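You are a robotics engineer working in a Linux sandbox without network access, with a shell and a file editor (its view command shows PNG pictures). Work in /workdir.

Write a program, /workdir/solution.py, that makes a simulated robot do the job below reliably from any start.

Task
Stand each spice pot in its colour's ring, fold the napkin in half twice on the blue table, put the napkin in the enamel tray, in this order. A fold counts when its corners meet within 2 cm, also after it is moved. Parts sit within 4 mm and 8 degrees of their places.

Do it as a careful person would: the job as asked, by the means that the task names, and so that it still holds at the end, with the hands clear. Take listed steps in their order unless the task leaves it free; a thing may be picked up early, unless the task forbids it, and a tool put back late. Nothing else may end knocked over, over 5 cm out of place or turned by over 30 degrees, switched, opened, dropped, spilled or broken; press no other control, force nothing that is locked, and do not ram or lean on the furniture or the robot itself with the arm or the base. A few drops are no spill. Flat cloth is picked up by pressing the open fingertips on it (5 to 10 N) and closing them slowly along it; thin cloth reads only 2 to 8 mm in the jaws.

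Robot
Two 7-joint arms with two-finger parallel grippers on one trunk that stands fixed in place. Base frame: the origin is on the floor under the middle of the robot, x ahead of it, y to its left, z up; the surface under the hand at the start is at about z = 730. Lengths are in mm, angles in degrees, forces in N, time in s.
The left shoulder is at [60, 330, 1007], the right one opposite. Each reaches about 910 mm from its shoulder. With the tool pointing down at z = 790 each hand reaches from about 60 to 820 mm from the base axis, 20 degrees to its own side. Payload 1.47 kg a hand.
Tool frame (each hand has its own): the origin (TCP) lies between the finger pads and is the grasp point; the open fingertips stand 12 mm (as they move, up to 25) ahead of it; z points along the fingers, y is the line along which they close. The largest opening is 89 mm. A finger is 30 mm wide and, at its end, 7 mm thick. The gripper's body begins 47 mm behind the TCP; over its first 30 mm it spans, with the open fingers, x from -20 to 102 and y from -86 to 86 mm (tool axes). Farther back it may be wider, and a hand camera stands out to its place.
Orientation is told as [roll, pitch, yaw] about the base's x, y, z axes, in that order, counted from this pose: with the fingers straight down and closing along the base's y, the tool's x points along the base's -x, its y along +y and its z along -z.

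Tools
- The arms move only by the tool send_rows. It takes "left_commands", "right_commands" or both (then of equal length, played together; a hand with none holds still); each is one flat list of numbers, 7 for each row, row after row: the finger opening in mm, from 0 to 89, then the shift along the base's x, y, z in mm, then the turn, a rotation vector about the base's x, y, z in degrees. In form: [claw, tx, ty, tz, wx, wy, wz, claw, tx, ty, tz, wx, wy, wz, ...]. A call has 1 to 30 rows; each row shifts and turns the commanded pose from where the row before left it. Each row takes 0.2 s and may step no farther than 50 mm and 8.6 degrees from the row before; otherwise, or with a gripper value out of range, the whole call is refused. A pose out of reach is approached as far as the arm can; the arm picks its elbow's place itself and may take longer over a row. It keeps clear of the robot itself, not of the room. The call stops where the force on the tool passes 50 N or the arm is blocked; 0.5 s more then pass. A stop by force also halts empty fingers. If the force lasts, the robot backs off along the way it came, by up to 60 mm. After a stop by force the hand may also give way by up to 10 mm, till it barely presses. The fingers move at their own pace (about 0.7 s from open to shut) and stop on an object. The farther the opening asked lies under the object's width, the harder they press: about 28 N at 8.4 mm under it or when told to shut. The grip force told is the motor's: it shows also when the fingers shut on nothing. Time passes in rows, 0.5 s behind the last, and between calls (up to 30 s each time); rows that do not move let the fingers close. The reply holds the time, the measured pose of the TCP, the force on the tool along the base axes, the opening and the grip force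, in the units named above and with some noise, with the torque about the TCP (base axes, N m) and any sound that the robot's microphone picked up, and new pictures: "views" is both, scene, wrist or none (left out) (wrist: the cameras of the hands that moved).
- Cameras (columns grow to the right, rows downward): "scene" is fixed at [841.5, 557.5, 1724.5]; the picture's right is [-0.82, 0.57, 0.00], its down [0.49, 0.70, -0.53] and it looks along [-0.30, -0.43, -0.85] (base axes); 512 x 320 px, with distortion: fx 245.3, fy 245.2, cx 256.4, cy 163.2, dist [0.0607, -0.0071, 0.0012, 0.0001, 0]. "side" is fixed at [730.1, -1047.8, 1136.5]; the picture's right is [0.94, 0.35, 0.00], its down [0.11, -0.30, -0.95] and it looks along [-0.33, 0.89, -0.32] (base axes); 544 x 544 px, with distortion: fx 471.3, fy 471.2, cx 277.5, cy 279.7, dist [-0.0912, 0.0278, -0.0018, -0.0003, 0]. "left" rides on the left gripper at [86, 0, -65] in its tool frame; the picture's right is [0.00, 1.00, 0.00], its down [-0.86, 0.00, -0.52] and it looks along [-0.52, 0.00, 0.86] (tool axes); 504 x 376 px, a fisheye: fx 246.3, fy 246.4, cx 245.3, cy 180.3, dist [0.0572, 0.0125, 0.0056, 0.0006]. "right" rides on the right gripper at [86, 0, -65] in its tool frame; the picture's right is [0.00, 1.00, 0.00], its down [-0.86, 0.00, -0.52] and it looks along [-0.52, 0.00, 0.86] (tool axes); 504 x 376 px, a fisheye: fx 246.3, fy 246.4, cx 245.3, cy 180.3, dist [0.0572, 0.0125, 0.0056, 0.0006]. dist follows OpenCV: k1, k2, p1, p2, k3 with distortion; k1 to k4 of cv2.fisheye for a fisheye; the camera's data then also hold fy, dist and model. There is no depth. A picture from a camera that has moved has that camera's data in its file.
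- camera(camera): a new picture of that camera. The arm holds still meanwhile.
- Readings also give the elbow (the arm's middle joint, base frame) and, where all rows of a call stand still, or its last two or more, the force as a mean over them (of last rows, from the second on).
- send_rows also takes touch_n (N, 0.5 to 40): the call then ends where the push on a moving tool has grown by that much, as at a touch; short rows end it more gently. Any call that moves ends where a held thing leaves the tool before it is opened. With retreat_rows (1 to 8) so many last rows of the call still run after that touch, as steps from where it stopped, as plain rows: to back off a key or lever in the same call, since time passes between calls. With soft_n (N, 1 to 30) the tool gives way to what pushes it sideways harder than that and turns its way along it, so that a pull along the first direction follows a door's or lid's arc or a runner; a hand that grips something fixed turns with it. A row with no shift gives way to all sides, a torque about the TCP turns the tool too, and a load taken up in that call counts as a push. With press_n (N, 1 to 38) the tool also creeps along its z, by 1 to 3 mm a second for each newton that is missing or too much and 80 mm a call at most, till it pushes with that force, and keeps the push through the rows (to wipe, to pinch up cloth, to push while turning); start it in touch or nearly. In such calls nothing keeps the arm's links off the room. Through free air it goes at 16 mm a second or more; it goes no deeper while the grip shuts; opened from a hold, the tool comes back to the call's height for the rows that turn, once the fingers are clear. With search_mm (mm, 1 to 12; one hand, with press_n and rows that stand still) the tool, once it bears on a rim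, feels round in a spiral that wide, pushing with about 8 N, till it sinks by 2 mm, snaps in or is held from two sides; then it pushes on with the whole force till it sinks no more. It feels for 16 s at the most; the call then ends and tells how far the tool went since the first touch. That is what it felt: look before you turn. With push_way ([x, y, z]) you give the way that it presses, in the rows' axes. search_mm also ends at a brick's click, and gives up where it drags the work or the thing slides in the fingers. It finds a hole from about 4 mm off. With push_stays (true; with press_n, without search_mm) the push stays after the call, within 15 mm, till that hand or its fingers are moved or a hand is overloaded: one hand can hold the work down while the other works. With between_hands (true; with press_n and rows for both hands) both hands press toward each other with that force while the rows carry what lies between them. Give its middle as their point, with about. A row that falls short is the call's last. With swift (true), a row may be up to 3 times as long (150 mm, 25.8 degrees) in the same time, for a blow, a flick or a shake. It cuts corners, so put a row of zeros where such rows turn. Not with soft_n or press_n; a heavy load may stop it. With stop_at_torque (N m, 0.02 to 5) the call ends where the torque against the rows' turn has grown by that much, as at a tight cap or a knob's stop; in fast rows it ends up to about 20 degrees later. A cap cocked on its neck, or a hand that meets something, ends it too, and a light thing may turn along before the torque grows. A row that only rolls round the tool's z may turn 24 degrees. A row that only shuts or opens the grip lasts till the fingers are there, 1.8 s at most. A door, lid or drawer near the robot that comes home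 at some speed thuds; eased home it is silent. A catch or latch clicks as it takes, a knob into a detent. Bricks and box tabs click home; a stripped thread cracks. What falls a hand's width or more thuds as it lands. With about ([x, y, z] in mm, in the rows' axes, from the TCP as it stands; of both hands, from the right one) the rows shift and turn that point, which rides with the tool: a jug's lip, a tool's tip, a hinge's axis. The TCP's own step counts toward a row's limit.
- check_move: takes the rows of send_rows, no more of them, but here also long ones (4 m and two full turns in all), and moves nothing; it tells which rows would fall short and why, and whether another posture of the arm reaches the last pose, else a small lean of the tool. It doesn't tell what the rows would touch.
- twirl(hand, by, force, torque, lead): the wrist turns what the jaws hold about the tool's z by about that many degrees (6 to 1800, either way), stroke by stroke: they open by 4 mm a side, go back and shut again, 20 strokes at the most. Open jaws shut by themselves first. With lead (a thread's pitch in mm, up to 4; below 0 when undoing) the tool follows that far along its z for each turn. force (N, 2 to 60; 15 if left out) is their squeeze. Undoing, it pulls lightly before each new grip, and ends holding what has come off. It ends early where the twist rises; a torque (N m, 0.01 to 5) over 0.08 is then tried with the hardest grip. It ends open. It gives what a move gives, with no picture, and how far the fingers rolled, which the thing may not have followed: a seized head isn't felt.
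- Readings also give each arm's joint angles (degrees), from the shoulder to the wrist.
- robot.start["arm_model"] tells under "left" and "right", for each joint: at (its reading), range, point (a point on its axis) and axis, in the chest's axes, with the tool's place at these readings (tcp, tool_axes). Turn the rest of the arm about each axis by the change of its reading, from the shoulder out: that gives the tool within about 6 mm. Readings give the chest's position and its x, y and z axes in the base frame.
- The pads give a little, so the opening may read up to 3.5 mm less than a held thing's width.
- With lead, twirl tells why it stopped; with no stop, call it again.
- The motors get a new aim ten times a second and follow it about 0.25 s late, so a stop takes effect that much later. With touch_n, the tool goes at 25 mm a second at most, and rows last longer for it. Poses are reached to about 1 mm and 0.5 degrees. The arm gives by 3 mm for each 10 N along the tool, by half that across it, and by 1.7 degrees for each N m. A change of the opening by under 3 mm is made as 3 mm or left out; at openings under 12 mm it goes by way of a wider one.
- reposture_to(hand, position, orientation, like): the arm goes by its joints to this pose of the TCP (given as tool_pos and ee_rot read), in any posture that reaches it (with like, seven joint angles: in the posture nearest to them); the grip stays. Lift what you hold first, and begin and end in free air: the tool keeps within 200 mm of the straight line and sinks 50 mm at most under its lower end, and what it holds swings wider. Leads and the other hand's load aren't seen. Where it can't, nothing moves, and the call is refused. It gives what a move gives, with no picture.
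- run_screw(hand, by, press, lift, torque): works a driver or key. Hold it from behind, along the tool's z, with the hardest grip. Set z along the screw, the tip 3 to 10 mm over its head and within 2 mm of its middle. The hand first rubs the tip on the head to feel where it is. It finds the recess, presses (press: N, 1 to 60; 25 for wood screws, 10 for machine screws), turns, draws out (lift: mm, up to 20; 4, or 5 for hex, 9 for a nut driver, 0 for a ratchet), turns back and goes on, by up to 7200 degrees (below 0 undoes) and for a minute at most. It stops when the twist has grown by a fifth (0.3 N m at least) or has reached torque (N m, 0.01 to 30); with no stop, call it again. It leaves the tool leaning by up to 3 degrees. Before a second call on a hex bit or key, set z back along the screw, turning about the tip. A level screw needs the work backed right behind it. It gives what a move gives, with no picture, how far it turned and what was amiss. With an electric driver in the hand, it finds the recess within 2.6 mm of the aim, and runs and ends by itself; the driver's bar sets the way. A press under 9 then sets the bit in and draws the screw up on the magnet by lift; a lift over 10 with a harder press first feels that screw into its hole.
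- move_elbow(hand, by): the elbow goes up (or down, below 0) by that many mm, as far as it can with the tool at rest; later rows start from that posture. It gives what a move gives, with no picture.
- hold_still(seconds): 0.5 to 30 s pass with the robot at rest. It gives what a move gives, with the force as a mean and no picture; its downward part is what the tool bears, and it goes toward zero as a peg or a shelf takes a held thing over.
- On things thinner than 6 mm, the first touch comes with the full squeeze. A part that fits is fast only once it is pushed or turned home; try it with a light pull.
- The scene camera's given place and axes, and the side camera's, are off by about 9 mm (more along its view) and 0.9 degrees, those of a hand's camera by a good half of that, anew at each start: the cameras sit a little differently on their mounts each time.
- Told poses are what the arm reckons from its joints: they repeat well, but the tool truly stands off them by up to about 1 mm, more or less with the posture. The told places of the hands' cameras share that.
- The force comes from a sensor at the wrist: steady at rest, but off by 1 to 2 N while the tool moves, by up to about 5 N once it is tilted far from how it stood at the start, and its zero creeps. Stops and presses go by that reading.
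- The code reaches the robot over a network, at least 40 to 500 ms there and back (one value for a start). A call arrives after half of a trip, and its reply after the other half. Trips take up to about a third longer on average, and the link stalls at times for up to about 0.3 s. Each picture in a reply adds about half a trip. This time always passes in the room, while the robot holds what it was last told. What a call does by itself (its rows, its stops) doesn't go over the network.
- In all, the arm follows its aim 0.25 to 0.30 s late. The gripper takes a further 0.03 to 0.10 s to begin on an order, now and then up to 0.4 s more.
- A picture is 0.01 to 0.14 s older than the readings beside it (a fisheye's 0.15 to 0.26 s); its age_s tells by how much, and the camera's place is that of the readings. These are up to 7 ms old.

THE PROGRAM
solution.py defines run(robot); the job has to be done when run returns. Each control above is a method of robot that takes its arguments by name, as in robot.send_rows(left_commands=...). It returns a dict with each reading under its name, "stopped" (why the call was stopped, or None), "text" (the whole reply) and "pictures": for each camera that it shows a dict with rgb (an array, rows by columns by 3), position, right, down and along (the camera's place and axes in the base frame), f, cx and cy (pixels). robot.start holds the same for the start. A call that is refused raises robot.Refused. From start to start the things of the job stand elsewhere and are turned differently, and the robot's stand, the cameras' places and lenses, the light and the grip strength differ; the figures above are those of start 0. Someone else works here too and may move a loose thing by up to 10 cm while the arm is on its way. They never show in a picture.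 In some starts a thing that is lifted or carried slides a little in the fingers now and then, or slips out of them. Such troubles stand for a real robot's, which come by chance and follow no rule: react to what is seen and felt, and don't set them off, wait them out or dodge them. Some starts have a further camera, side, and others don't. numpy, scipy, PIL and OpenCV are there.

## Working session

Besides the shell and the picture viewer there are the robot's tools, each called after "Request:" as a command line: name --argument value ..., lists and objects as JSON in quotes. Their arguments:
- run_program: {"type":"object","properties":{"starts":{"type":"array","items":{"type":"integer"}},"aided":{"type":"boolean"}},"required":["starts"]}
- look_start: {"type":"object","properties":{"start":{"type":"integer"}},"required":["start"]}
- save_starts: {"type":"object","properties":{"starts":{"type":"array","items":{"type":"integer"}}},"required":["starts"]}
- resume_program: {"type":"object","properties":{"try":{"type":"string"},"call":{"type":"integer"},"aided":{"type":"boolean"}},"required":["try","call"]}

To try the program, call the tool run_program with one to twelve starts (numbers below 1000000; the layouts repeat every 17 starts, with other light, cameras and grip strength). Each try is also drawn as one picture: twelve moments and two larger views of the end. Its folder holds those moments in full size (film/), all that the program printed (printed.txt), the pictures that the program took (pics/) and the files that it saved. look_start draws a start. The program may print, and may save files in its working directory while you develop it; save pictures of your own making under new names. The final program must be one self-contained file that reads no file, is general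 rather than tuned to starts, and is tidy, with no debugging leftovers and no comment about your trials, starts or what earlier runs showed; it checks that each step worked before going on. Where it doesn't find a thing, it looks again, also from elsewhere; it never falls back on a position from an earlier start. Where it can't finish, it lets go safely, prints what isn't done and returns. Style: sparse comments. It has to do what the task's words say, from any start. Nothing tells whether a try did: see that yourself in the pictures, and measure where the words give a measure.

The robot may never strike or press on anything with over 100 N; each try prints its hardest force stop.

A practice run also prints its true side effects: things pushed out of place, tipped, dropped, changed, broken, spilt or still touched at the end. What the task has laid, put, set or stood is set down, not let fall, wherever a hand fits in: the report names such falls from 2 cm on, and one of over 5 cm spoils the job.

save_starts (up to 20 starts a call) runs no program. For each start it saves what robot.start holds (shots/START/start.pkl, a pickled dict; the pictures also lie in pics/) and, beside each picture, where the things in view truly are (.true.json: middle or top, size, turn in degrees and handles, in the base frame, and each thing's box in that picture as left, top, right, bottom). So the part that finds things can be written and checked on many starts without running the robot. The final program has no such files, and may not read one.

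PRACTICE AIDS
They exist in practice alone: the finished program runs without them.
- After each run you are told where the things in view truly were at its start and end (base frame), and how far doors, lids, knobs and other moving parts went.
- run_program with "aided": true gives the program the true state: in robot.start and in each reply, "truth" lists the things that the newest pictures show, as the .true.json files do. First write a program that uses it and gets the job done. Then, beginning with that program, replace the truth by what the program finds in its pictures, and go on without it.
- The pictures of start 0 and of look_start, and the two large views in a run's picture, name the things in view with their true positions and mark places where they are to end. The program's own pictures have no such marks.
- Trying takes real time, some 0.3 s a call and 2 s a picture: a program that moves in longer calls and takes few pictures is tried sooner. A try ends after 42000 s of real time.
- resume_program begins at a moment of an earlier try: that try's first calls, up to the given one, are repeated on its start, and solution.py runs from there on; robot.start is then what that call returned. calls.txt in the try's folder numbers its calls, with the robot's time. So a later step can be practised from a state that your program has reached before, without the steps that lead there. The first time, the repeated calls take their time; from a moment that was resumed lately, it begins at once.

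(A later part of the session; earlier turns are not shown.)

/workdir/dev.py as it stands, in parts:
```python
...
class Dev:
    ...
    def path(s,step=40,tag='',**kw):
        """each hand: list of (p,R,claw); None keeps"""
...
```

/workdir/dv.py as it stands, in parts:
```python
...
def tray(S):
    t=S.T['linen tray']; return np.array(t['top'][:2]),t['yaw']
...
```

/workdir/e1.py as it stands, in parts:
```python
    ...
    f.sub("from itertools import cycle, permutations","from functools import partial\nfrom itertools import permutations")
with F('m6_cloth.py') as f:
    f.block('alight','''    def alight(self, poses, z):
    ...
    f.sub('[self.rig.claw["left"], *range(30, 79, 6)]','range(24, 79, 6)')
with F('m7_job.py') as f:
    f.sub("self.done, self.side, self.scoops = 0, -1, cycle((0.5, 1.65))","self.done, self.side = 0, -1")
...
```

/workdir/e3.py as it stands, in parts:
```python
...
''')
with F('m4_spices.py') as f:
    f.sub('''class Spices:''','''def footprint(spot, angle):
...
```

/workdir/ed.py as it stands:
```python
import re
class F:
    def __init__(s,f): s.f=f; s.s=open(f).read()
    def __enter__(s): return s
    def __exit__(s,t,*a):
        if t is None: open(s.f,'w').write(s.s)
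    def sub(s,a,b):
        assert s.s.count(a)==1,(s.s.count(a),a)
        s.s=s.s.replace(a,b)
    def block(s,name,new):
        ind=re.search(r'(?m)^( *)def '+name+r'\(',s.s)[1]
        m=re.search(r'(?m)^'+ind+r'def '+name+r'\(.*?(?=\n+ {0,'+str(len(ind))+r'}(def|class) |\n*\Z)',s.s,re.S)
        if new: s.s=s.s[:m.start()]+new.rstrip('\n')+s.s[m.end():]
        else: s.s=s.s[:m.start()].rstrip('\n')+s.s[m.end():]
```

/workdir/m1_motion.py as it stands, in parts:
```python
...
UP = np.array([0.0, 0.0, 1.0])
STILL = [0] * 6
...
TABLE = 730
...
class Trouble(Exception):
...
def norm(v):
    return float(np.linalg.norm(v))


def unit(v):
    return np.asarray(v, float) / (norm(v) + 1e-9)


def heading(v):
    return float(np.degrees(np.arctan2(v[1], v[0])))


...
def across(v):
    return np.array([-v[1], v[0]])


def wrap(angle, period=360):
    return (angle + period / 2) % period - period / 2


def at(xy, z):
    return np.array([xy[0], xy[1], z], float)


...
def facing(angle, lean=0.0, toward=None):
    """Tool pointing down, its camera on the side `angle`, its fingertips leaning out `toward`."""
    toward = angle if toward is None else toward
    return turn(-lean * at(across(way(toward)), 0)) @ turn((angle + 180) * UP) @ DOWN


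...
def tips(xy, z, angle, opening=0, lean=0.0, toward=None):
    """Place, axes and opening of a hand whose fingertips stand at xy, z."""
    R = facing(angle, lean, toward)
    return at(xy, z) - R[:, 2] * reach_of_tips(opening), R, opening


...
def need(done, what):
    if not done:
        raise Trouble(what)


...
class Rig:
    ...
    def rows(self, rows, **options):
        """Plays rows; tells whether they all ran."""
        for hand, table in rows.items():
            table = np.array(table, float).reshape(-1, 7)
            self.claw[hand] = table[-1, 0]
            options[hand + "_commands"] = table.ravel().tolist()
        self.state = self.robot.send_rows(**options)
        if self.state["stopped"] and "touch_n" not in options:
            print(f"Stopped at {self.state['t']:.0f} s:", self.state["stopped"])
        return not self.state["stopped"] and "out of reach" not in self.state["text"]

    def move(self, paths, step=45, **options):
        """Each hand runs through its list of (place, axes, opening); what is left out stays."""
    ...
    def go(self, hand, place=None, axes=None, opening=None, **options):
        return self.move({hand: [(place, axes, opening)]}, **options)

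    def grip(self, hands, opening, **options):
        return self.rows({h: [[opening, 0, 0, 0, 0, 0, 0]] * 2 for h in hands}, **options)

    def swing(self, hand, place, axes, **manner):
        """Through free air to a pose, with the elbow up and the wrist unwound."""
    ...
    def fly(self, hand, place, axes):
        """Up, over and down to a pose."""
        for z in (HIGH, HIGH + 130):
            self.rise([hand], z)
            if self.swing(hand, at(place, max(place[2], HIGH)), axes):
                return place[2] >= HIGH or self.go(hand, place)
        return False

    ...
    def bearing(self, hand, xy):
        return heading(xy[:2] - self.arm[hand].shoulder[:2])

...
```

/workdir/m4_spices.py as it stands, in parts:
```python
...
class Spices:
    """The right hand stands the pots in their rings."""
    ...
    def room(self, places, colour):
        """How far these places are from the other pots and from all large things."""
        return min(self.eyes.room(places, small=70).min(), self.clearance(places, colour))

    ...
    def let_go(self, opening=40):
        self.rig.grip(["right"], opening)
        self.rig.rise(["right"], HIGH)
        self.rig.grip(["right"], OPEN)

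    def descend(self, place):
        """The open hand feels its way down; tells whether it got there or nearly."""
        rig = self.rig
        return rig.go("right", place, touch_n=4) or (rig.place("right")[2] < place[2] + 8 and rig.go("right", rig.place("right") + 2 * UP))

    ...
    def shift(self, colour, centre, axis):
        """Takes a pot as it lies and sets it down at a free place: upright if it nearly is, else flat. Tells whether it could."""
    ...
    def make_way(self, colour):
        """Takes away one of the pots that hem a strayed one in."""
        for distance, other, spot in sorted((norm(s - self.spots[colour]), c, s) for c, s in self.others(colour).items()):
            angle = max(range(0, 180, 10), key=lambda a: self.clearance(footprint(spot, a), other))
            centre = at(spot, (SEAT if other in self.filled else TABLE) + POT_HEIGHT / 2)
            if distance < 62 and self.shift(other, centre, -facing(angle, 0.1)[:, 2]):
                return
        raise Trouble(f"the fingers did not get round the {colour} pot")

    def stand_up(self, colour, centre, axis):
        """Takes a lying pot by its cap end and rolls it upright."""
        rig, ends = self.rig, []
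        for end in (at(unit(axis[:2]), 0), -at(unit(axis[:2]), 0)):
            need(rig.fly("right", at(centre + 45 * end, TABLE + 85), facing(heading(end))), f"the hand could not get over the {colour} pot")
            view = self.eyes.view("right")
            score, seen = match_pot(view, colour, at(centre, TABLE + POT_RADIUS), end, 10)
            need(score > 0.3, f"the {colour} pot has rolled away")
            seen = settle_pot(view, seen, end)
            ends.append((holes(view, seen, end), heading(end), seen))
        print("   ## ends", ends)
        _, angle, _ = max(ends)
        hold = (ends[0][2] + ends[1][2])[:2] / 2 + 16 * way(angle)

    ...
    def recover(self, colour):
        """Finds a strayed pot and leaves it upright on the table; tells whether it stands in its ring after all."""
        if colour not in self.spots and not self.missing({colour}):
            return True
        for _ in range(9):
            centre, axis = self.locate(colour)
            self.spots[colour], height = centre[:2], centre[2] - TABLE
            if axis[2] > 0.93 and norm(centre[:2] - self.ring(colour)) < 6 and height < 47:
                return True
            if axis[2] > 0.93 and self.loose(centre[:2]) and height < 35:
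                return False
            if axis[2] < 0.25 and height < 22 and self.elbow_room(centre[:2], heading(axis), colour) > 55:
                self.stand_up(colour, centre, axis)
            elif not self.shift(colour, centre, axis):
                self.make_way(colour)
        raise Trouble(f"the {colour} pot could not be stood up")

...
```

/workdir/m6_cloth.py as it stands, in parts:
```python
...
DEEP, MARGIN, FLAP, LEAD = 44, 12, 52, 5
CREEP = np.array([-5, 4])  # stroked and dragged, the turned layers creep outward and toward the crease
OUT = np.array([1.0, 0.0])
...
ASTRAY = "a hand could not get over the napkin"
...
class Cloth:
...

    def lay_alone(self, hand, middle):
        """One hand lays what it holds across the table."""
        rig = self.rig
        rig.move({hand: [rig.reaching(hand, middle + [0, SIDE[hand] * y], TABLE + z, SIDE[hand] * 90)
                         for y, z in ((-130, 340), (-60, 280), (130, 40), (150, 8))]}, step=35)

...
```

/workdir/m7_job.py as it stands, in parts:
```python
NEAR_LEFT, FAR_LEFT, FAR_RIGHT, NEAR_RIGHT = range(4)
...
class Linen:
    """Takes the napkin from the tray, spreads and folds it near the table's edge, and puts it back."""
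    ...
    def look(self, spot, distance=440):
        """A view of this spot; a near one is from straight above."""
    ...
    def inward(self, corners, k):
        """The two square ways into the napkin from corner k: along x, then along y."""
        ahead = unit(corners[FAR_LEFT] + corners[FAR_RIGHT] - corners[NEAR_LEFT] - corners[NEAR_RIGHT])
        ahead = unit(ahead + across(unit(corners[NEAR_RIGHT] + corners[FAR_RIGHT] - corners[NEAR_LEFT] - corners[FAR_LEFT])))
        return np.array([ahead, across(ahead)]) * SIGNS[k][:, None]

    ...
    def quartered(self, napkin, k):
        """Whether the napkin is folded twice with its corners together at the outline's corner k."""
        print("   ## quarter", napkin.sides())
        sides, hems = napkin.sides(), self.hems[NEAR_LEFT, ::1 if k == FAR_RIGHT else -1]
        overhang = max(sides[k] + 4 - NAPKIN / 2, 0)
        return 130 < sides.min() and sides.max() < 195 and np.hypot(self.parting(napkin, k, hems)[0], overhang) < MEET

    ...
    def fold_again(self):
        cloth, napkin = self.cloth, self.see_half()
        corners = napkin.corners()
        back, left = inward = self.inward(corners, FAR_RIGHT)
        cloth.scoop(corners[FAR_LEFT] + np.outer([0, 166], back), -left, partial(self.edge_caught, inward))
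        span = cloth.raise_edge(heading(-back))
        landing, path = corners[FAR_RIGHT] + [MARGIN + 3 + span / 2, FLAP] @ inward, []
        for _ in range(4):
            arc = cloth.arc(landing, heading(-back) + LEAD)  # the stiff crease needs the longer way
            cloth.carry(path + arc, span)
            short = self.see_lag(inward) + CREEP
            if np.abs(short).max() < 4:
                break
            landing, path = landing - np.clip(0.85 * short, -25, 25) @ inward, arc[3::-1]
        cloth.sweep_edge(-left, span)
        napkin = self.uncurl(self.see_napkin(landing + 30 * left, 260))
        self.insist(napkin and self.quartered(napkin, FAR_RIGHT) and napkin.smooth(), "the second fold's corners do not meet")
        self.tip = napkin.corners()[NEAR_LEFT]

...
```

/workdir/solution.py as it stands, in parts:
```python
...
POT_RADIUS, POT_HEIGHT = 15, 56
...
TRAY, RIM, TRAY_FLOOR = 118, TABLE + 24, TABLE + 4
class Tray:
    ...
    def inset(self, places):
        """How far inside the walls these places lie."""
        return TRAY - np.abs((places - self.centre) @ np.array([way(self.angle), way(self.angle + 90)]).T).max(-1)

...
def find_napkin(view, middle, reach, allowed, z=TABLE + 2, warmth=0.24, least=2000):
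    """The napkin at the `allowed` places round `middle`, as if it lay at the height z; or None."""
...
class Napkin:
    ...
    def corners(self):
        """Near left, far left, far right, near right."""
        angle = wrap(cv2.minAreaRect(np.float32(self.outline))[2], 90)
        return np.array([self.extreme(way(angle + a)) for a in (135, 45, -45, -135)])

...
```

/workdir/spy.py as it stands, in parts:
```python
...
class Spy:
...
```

View /workdir/v/m.png

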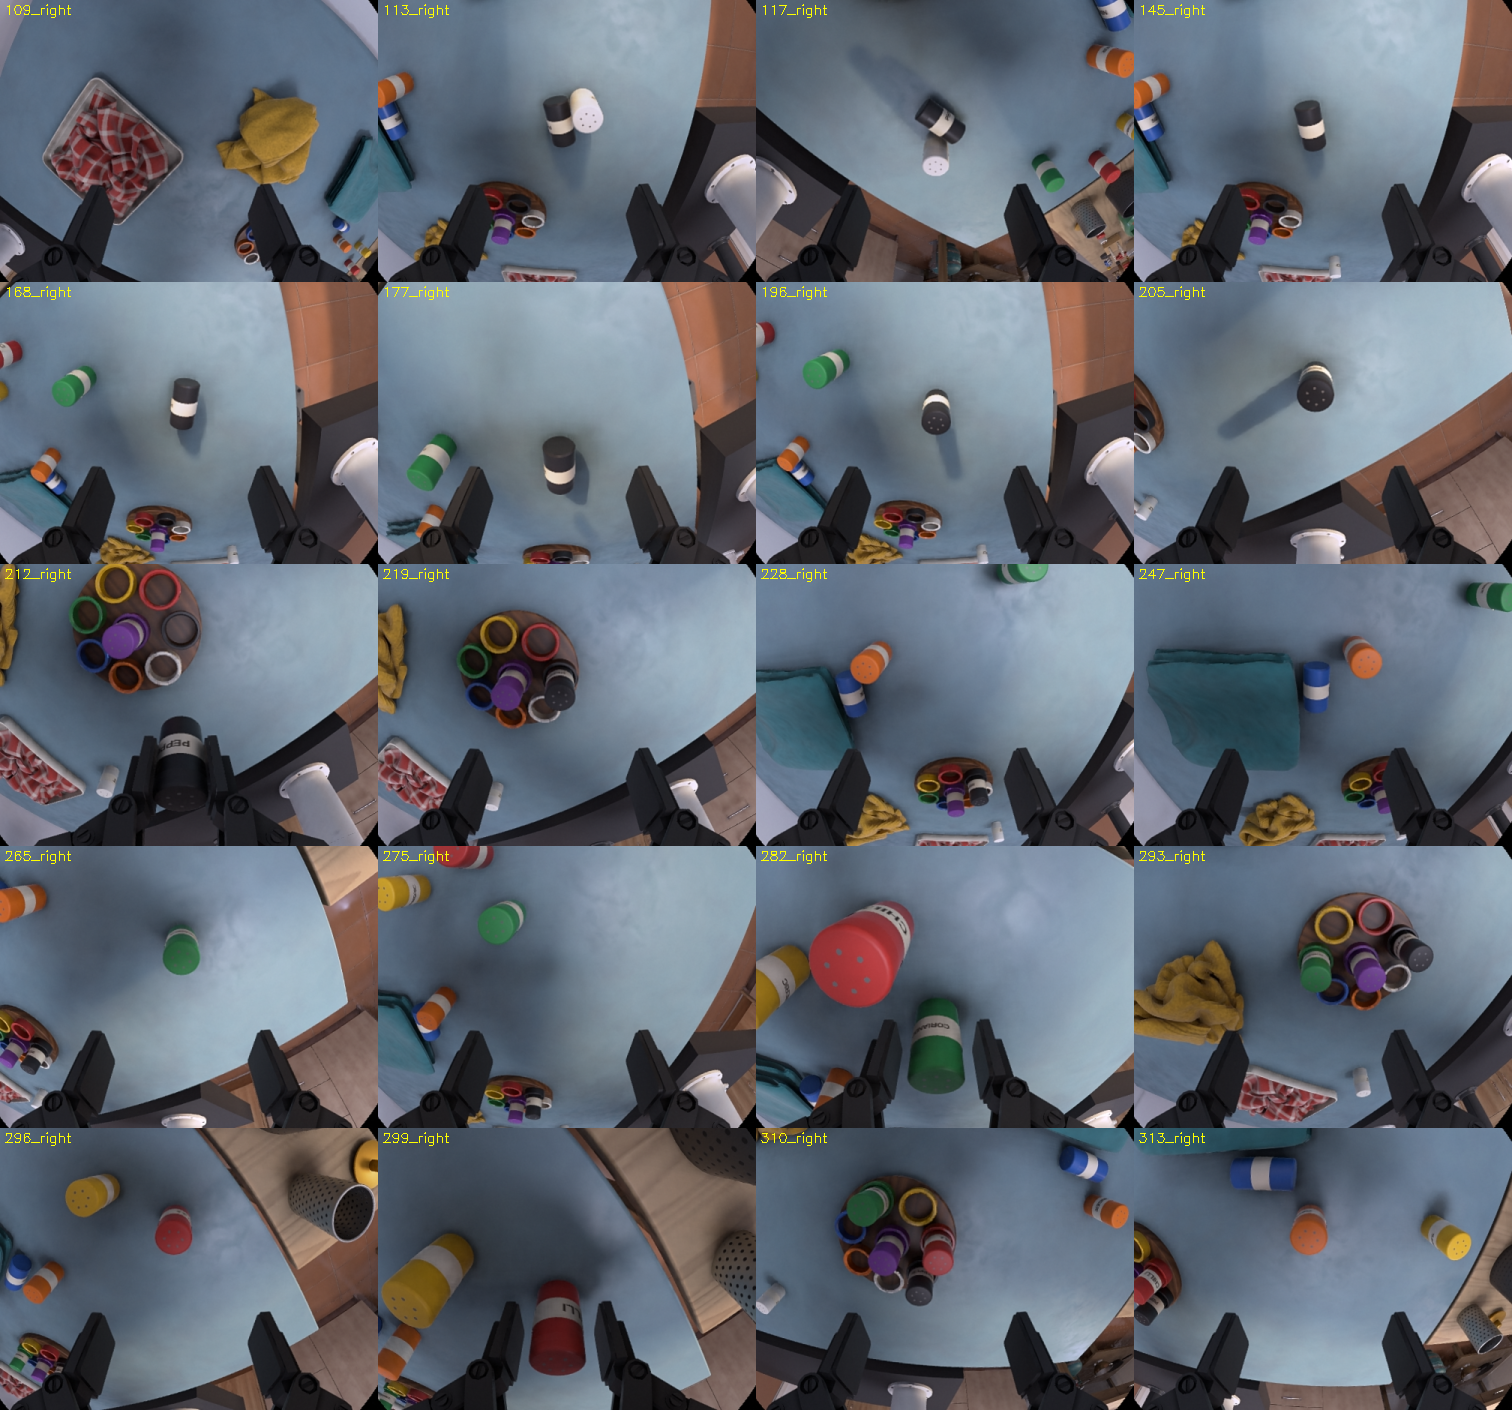

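```bash
cd /workdir && mkdir -p bak170 && cp m[0-9]_*.py bak170/ && sed -n 1,75p m1_motion.py && grep -n "def room" -A12 m2_sight.py && grep -n "def look" -A22 m2_sight.py && head -5 m3_pots.py
```

```text
from functools import partial
from itertools import permutations

import numpy as np
import cv2
from scipy import ndimage as ndi
from scipy.optimize import least_squares, linear_sum_assignment
from scipy.spatial.transform import Rotation

HANDS = ("left", "right")
SIDE = {"left": 1, "right": -1}
DOWN = np.diag([-1.0, 1.0, -1.0])
UP = np.array([0.0, 0.0, 1.0])
STILL = [0] * 6
OPEN = 88
TABLE = 730
HIGH = TABLE + 160


class Trouble(Exception):
    pass


def norm(v):
    return float(np.linalg.norm(v))


def unit(v):
    return np.asarray(v, float) / (norm(v) + 1e-9)


def heading(v):
    return float(np.degrees(np.arctan2(v[1], v[0])))


def way(angle):
    return np.array([np.cos(np.radians(angle)), np.sin(np.radians(angle))])


def across(v):
    return np.array([-v[1], v[0]])


def wrap(angle, period=360):
    return (angle + period / 2) % period - period / 2


def at(xy, z):
    return np.array([xy[0], xy[1], z], float)


def turn(vector):
    return Rotation.from_rotvec(vector, degrees=True).as_matrix()


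def facing(angle, lean=0.0, toward=None):
    """Tool pointing down, its camera on the side `angle`, its fingertips leaning out `toward`."""
    toward = angle if toward is None else toward
    return turn(-lean * at(across(way(toward)), 0)) @ turn((angle + 180) * UP) @ DOWN


def reach_of_tips(opening):
    return float(np.interp(opening, [0, 20, 40, 60, 75, 89], [25, 26, 24.8, 21.7, 17.6, 12.5]))


def tips(xy, z, angle, opening=0, lean=0.0, toward=None):
    """Place, axes and opening of a hand whose fingertips stand at xy, z."""
    R = facing(angle, lean, toward)
    return at(xy, z) - R[:, 2] * reach_of_tips(opening), R, opening


def row(pose, goal):
    """The row that leads from one (place, axes, opening) to another."""
    return [goal[2], *(goal[0] - pose[0]), *Rotation.from_matrix(goal[1] @ pose[1].T).as_rotvec(degrees=True)]

141:    def room(self, places, small=0):
142-        """How far these places are from anything but bare table and things under `small` across."""
143-        blocked = ~self.bare
144-        if small:
145-            blocked = cv2.morphologyEx(np.uint8(blocked), cv2.MORPH_OPEN, np.uint8(spot_filter(0, small / 2, 5) > 0)) > 0
146-        room = np.float32(5 * ndi.distance_transform_edt(~blocked))
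147-        return sample(room, ((places - self.places[0, 0]) / 5)[..., ::-1])
123:    def look(self, hand, target, distance, twist=0, slant=19, tilt=0):
124-        """A view of `target`, which lies `slant` degrees off the fingers' line; None if the hand cannot get there."""
125-        rig, out = self.rig, self.rig.bearing(hand, target)
126-        offset = CAMERA + distance * np.array([-np.sin(np.radians(slant)), 0, np.cos(np.radians(slant))])
127-        for lean in (0, 10, -10, 20, 30, -20, 40, 50, 60):
128-            axes = facing(out + twist, lean, out) @ turn([0, tilt, 0])
129-            place = target - axes @ offset
130-            if place[2] > TABLE + 125 and rig.flies(hand, place, axes):
131-                return self.view(hand) if rig.fly(hand, place, axes) else None
132-        return None
133-
134-    def chart(self, view):
135-        tint = view.read(view.tint, self.places, TABLE)
136-        near = np.linalg.norm(self.places - view.place[:2], axis=-1) < 1.4 * (view.place[2] - TABLE)
137-        seen = near & view.sees(self.places, TABLE)
138-        self.seen |= seen
139-        self.bare |= seen & (np.hypot(tint[..., 0], tint[..., 1]) < 0.1) & (abs(tint[..., 2]) < 0.25)
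140-
141-    def room(self, places, small=0):
142-        """How far these places are from anything but bare table and things under `small` across."""
143-        blocked = ~self.bare
144-        if small:
145-            blocked = cv2.morphologyEx(np.uint8(blocked), cv2.MORPH_OPEN, np.uint8(spot_filter(0, small / 2, 5) > 0)) > 0
POT_RADIUS, POT_HEIGHT = 15, 56
STAND, RING, RING_TOP, SEAT = 77, 18.5, TABLE + 26, TABLE + 11


def pot_outline(view, centre, axis):
```

```bash
cd /workdir && python3 - <<'E'
from ed import F
with F('m6_cloth.py') as f:
    f.sub('np.array([-5, 4])','np.array([-1, 4])')
    f.sub('''    def lay_alone(self, hand, middle):
''','''    def ease(self, spot, shift, angle, force=5):
        """The left fingertips press on the top layer in the tray and draw it along by `shift`."""
        rig, (place, axes, opening) = self.rig, tips(spot, TRAY_FLOOR, angle, 24)
        need(rig.swing("left", place + 110 * UP, axes) and rig.move({"left": [(place + z * UP, axes, opening) for z in (90, 70, 30)]})
             and rig.go("left", place + 7 * UP, touch_n=5), ASTRAY)
        rig.rows({"left": [[opening, *STILL]] * 6}, press_n=force)
        rig.rows({"left": [[opening, *(shift / 6), 0, 0, 0, 0]] * 6 + [[opening, *STILL]] * 3}, press_n=force)
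        rig.rows({"left": [[opening, 0, 0, dz, 0, 0, 0] for dz in (10, 40, 40)]})

    def lay_alone(self, hand, middle):
''')
with F('m7_job.py') as f:
    f.sub('[MARGIN + 3 + span / 2, FLAP]','[MARGIN - 1 + span / 2, FLAP]')
with F('m1_motion.py') as f:
    f.sub('''        if self.state["stopped"] and "touch_n" not in options:
''','''        if "force" in (self.state["stopped"] or "") and "touch_n" not in options:
''')
with F('m4_spices.py') as f:
    f.sub('''        """Takes away one of the pots that hem a strayed one in."""''','''        """Takes away one of the pots that hem a strayed one in; tells whether it could."""''')
    f.sub('''-facing(angle, 0.1)[:, 2]):
                return
        raise Trouble(f"the fingers did not get round the {colour} pot")
''','''-facing(angle, 0.1)[:, 2]):
                return True
        return False

    def draw_out(self, colour, axis):
        """Takes a lying pot by its ends and draws it away from what it lies against; tells whether it could."""
        rig, spot, out = self.rig, self.spots[colour], self.rig.bearing("right", self.spots[colour])
        free = max((sign * across(unit(axis[:2])) for sign in (1, -1)), key=lambda side: self.room(spot + np.outer([35, 50], side), colour))
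        place, axes, opening = tips(spot + 9 * free, TABLE + 9, out + wrap(heading(free) - out, 180), POT_HEIGHT + 16)
        held = rig.fly("right", place + 85 * UP, axes) and rig.go("right", place + 60 * UP, opening=opening) and self.descend(place)
        if held:
            rig.grip(["right"], POT_HEIGHT - 6)
            rig.go("right", rig.place("right") + at(35 * free, 1), touch_n=8)
            self.spots[colour] = spot + 35 * free
        self.let_go(opening)
        return held
''')
    f.sub('''            elif not self.shift(colour, centre, axis):
                self.make_way(colour)
''','''            elif not (self.shift(colour, centre, axis) or self.make_way(colour)):
                need(axis[2] < 0.25 and height < 22 and self.draw_out(colour, axis), f"the fingers did not get round the {colour} pot")
''')
E
grep -h -o "stopped in row[^|]*" runs/*/log.txt | sed 's/[0-9]\+/N/g' | sort | uniq -c | sort -rn | head -8
cat > exp_driver.py <<'E'
import sys,os,traceback; sys.path.insert(0,'/workdir')
import spy
from spy import *
def run(robot):
    S=Spy(robot); n=int(os.getcwd().split('start')[-1])
    Spices.stand_pots=Spices.check=lambda s:None; spy.PATIENCE=170
    force,depth=[2,5,10][n%3],[32,55][n%2]
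    def truth(tag,ax):
        C=np.array(S.T['napkin']['own_corners']); Q=np.c_[(C[:,:2]-C[2:,:2].mean(0))@ax.T,C[:,2]-C[3,2]]
        print('   ## T',tag,f'#{S.n}',Q.round().astype(int).tolist(),'low',(C[2:,:2].mean(0)@ax.T).round(),'max',round(np.linalg.norm(C[:,None]-C,axis=2).max()))
    u=Linen.uncurl
    def uncurl(s,nap):
        ax=s.inward(nap.corners(),FAR_RIGHT)*[[-1],[1]]; truth('table',ax); nap=u(s,nap)
        if s.stroked: truth('stroked',ax)
        s.insist=lambda good,what:print('   ## insist',good,what)
        return nap
    Linen.uncurl=uncurl; Linen.return_tray=lambda s:None
    def check(s):
        def see():
            view=s.look(s.tray.centre,260)
            nap=find_napkin(view,s.tray.centre,200,lambda p:s.tray.inset(p)>-60,TRAY_FLOOR+4,0.5); s.quartered(nap,NEAR_RIGHT); return nap
        nap=see(); inward=s.inward(nap.corners(),NEAR_RIGHT); ax=np.array([-inward[1],inward[0]]); truth(f'tray F{force} D{depth}',ax)
        for sh in [[(0,-12),(-12,0),(18,0)],[(12,0),(-15,-9),(0,12)]][n//6%2]:
            d=np.array(sh,float)@ax
            out=s.rig.bearing('left',s.tray.centre)
            s.cloth.ease(nap.corners()[NEAR_RIGHT]+depth*inward.sum(0)-d/2,d,out+wrap(heading(inward[0])-out,90),force)
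            nap=see(); truth(f'ease {sh}',ax)
    Linen.check=check
    try: spy.run(S)
    except Exception: print('   ## Error',traceback.format_exc())
E
cp exp_driver.py solution.py; python3 -c "import exp_driver"
```

```text
    679 stopped in row N (right hand): the force on the tool changed 
    316 stopped in row N (left hand): the force on the tool changed  
    114 stopped in row N (left hand): the held thing left the tool;  
     72 stopped in row N (right hand): the held thing left the tool; 
     41 stopped in row N (left hand): the force on the tool changed 
     32 stopped in row N (right hand): the force on the tool change 
      5 stopped in row N (left hand): the force on the tool changed by as much as w 
      4 stopped in row N (right hand): the held thing left the tool 
```

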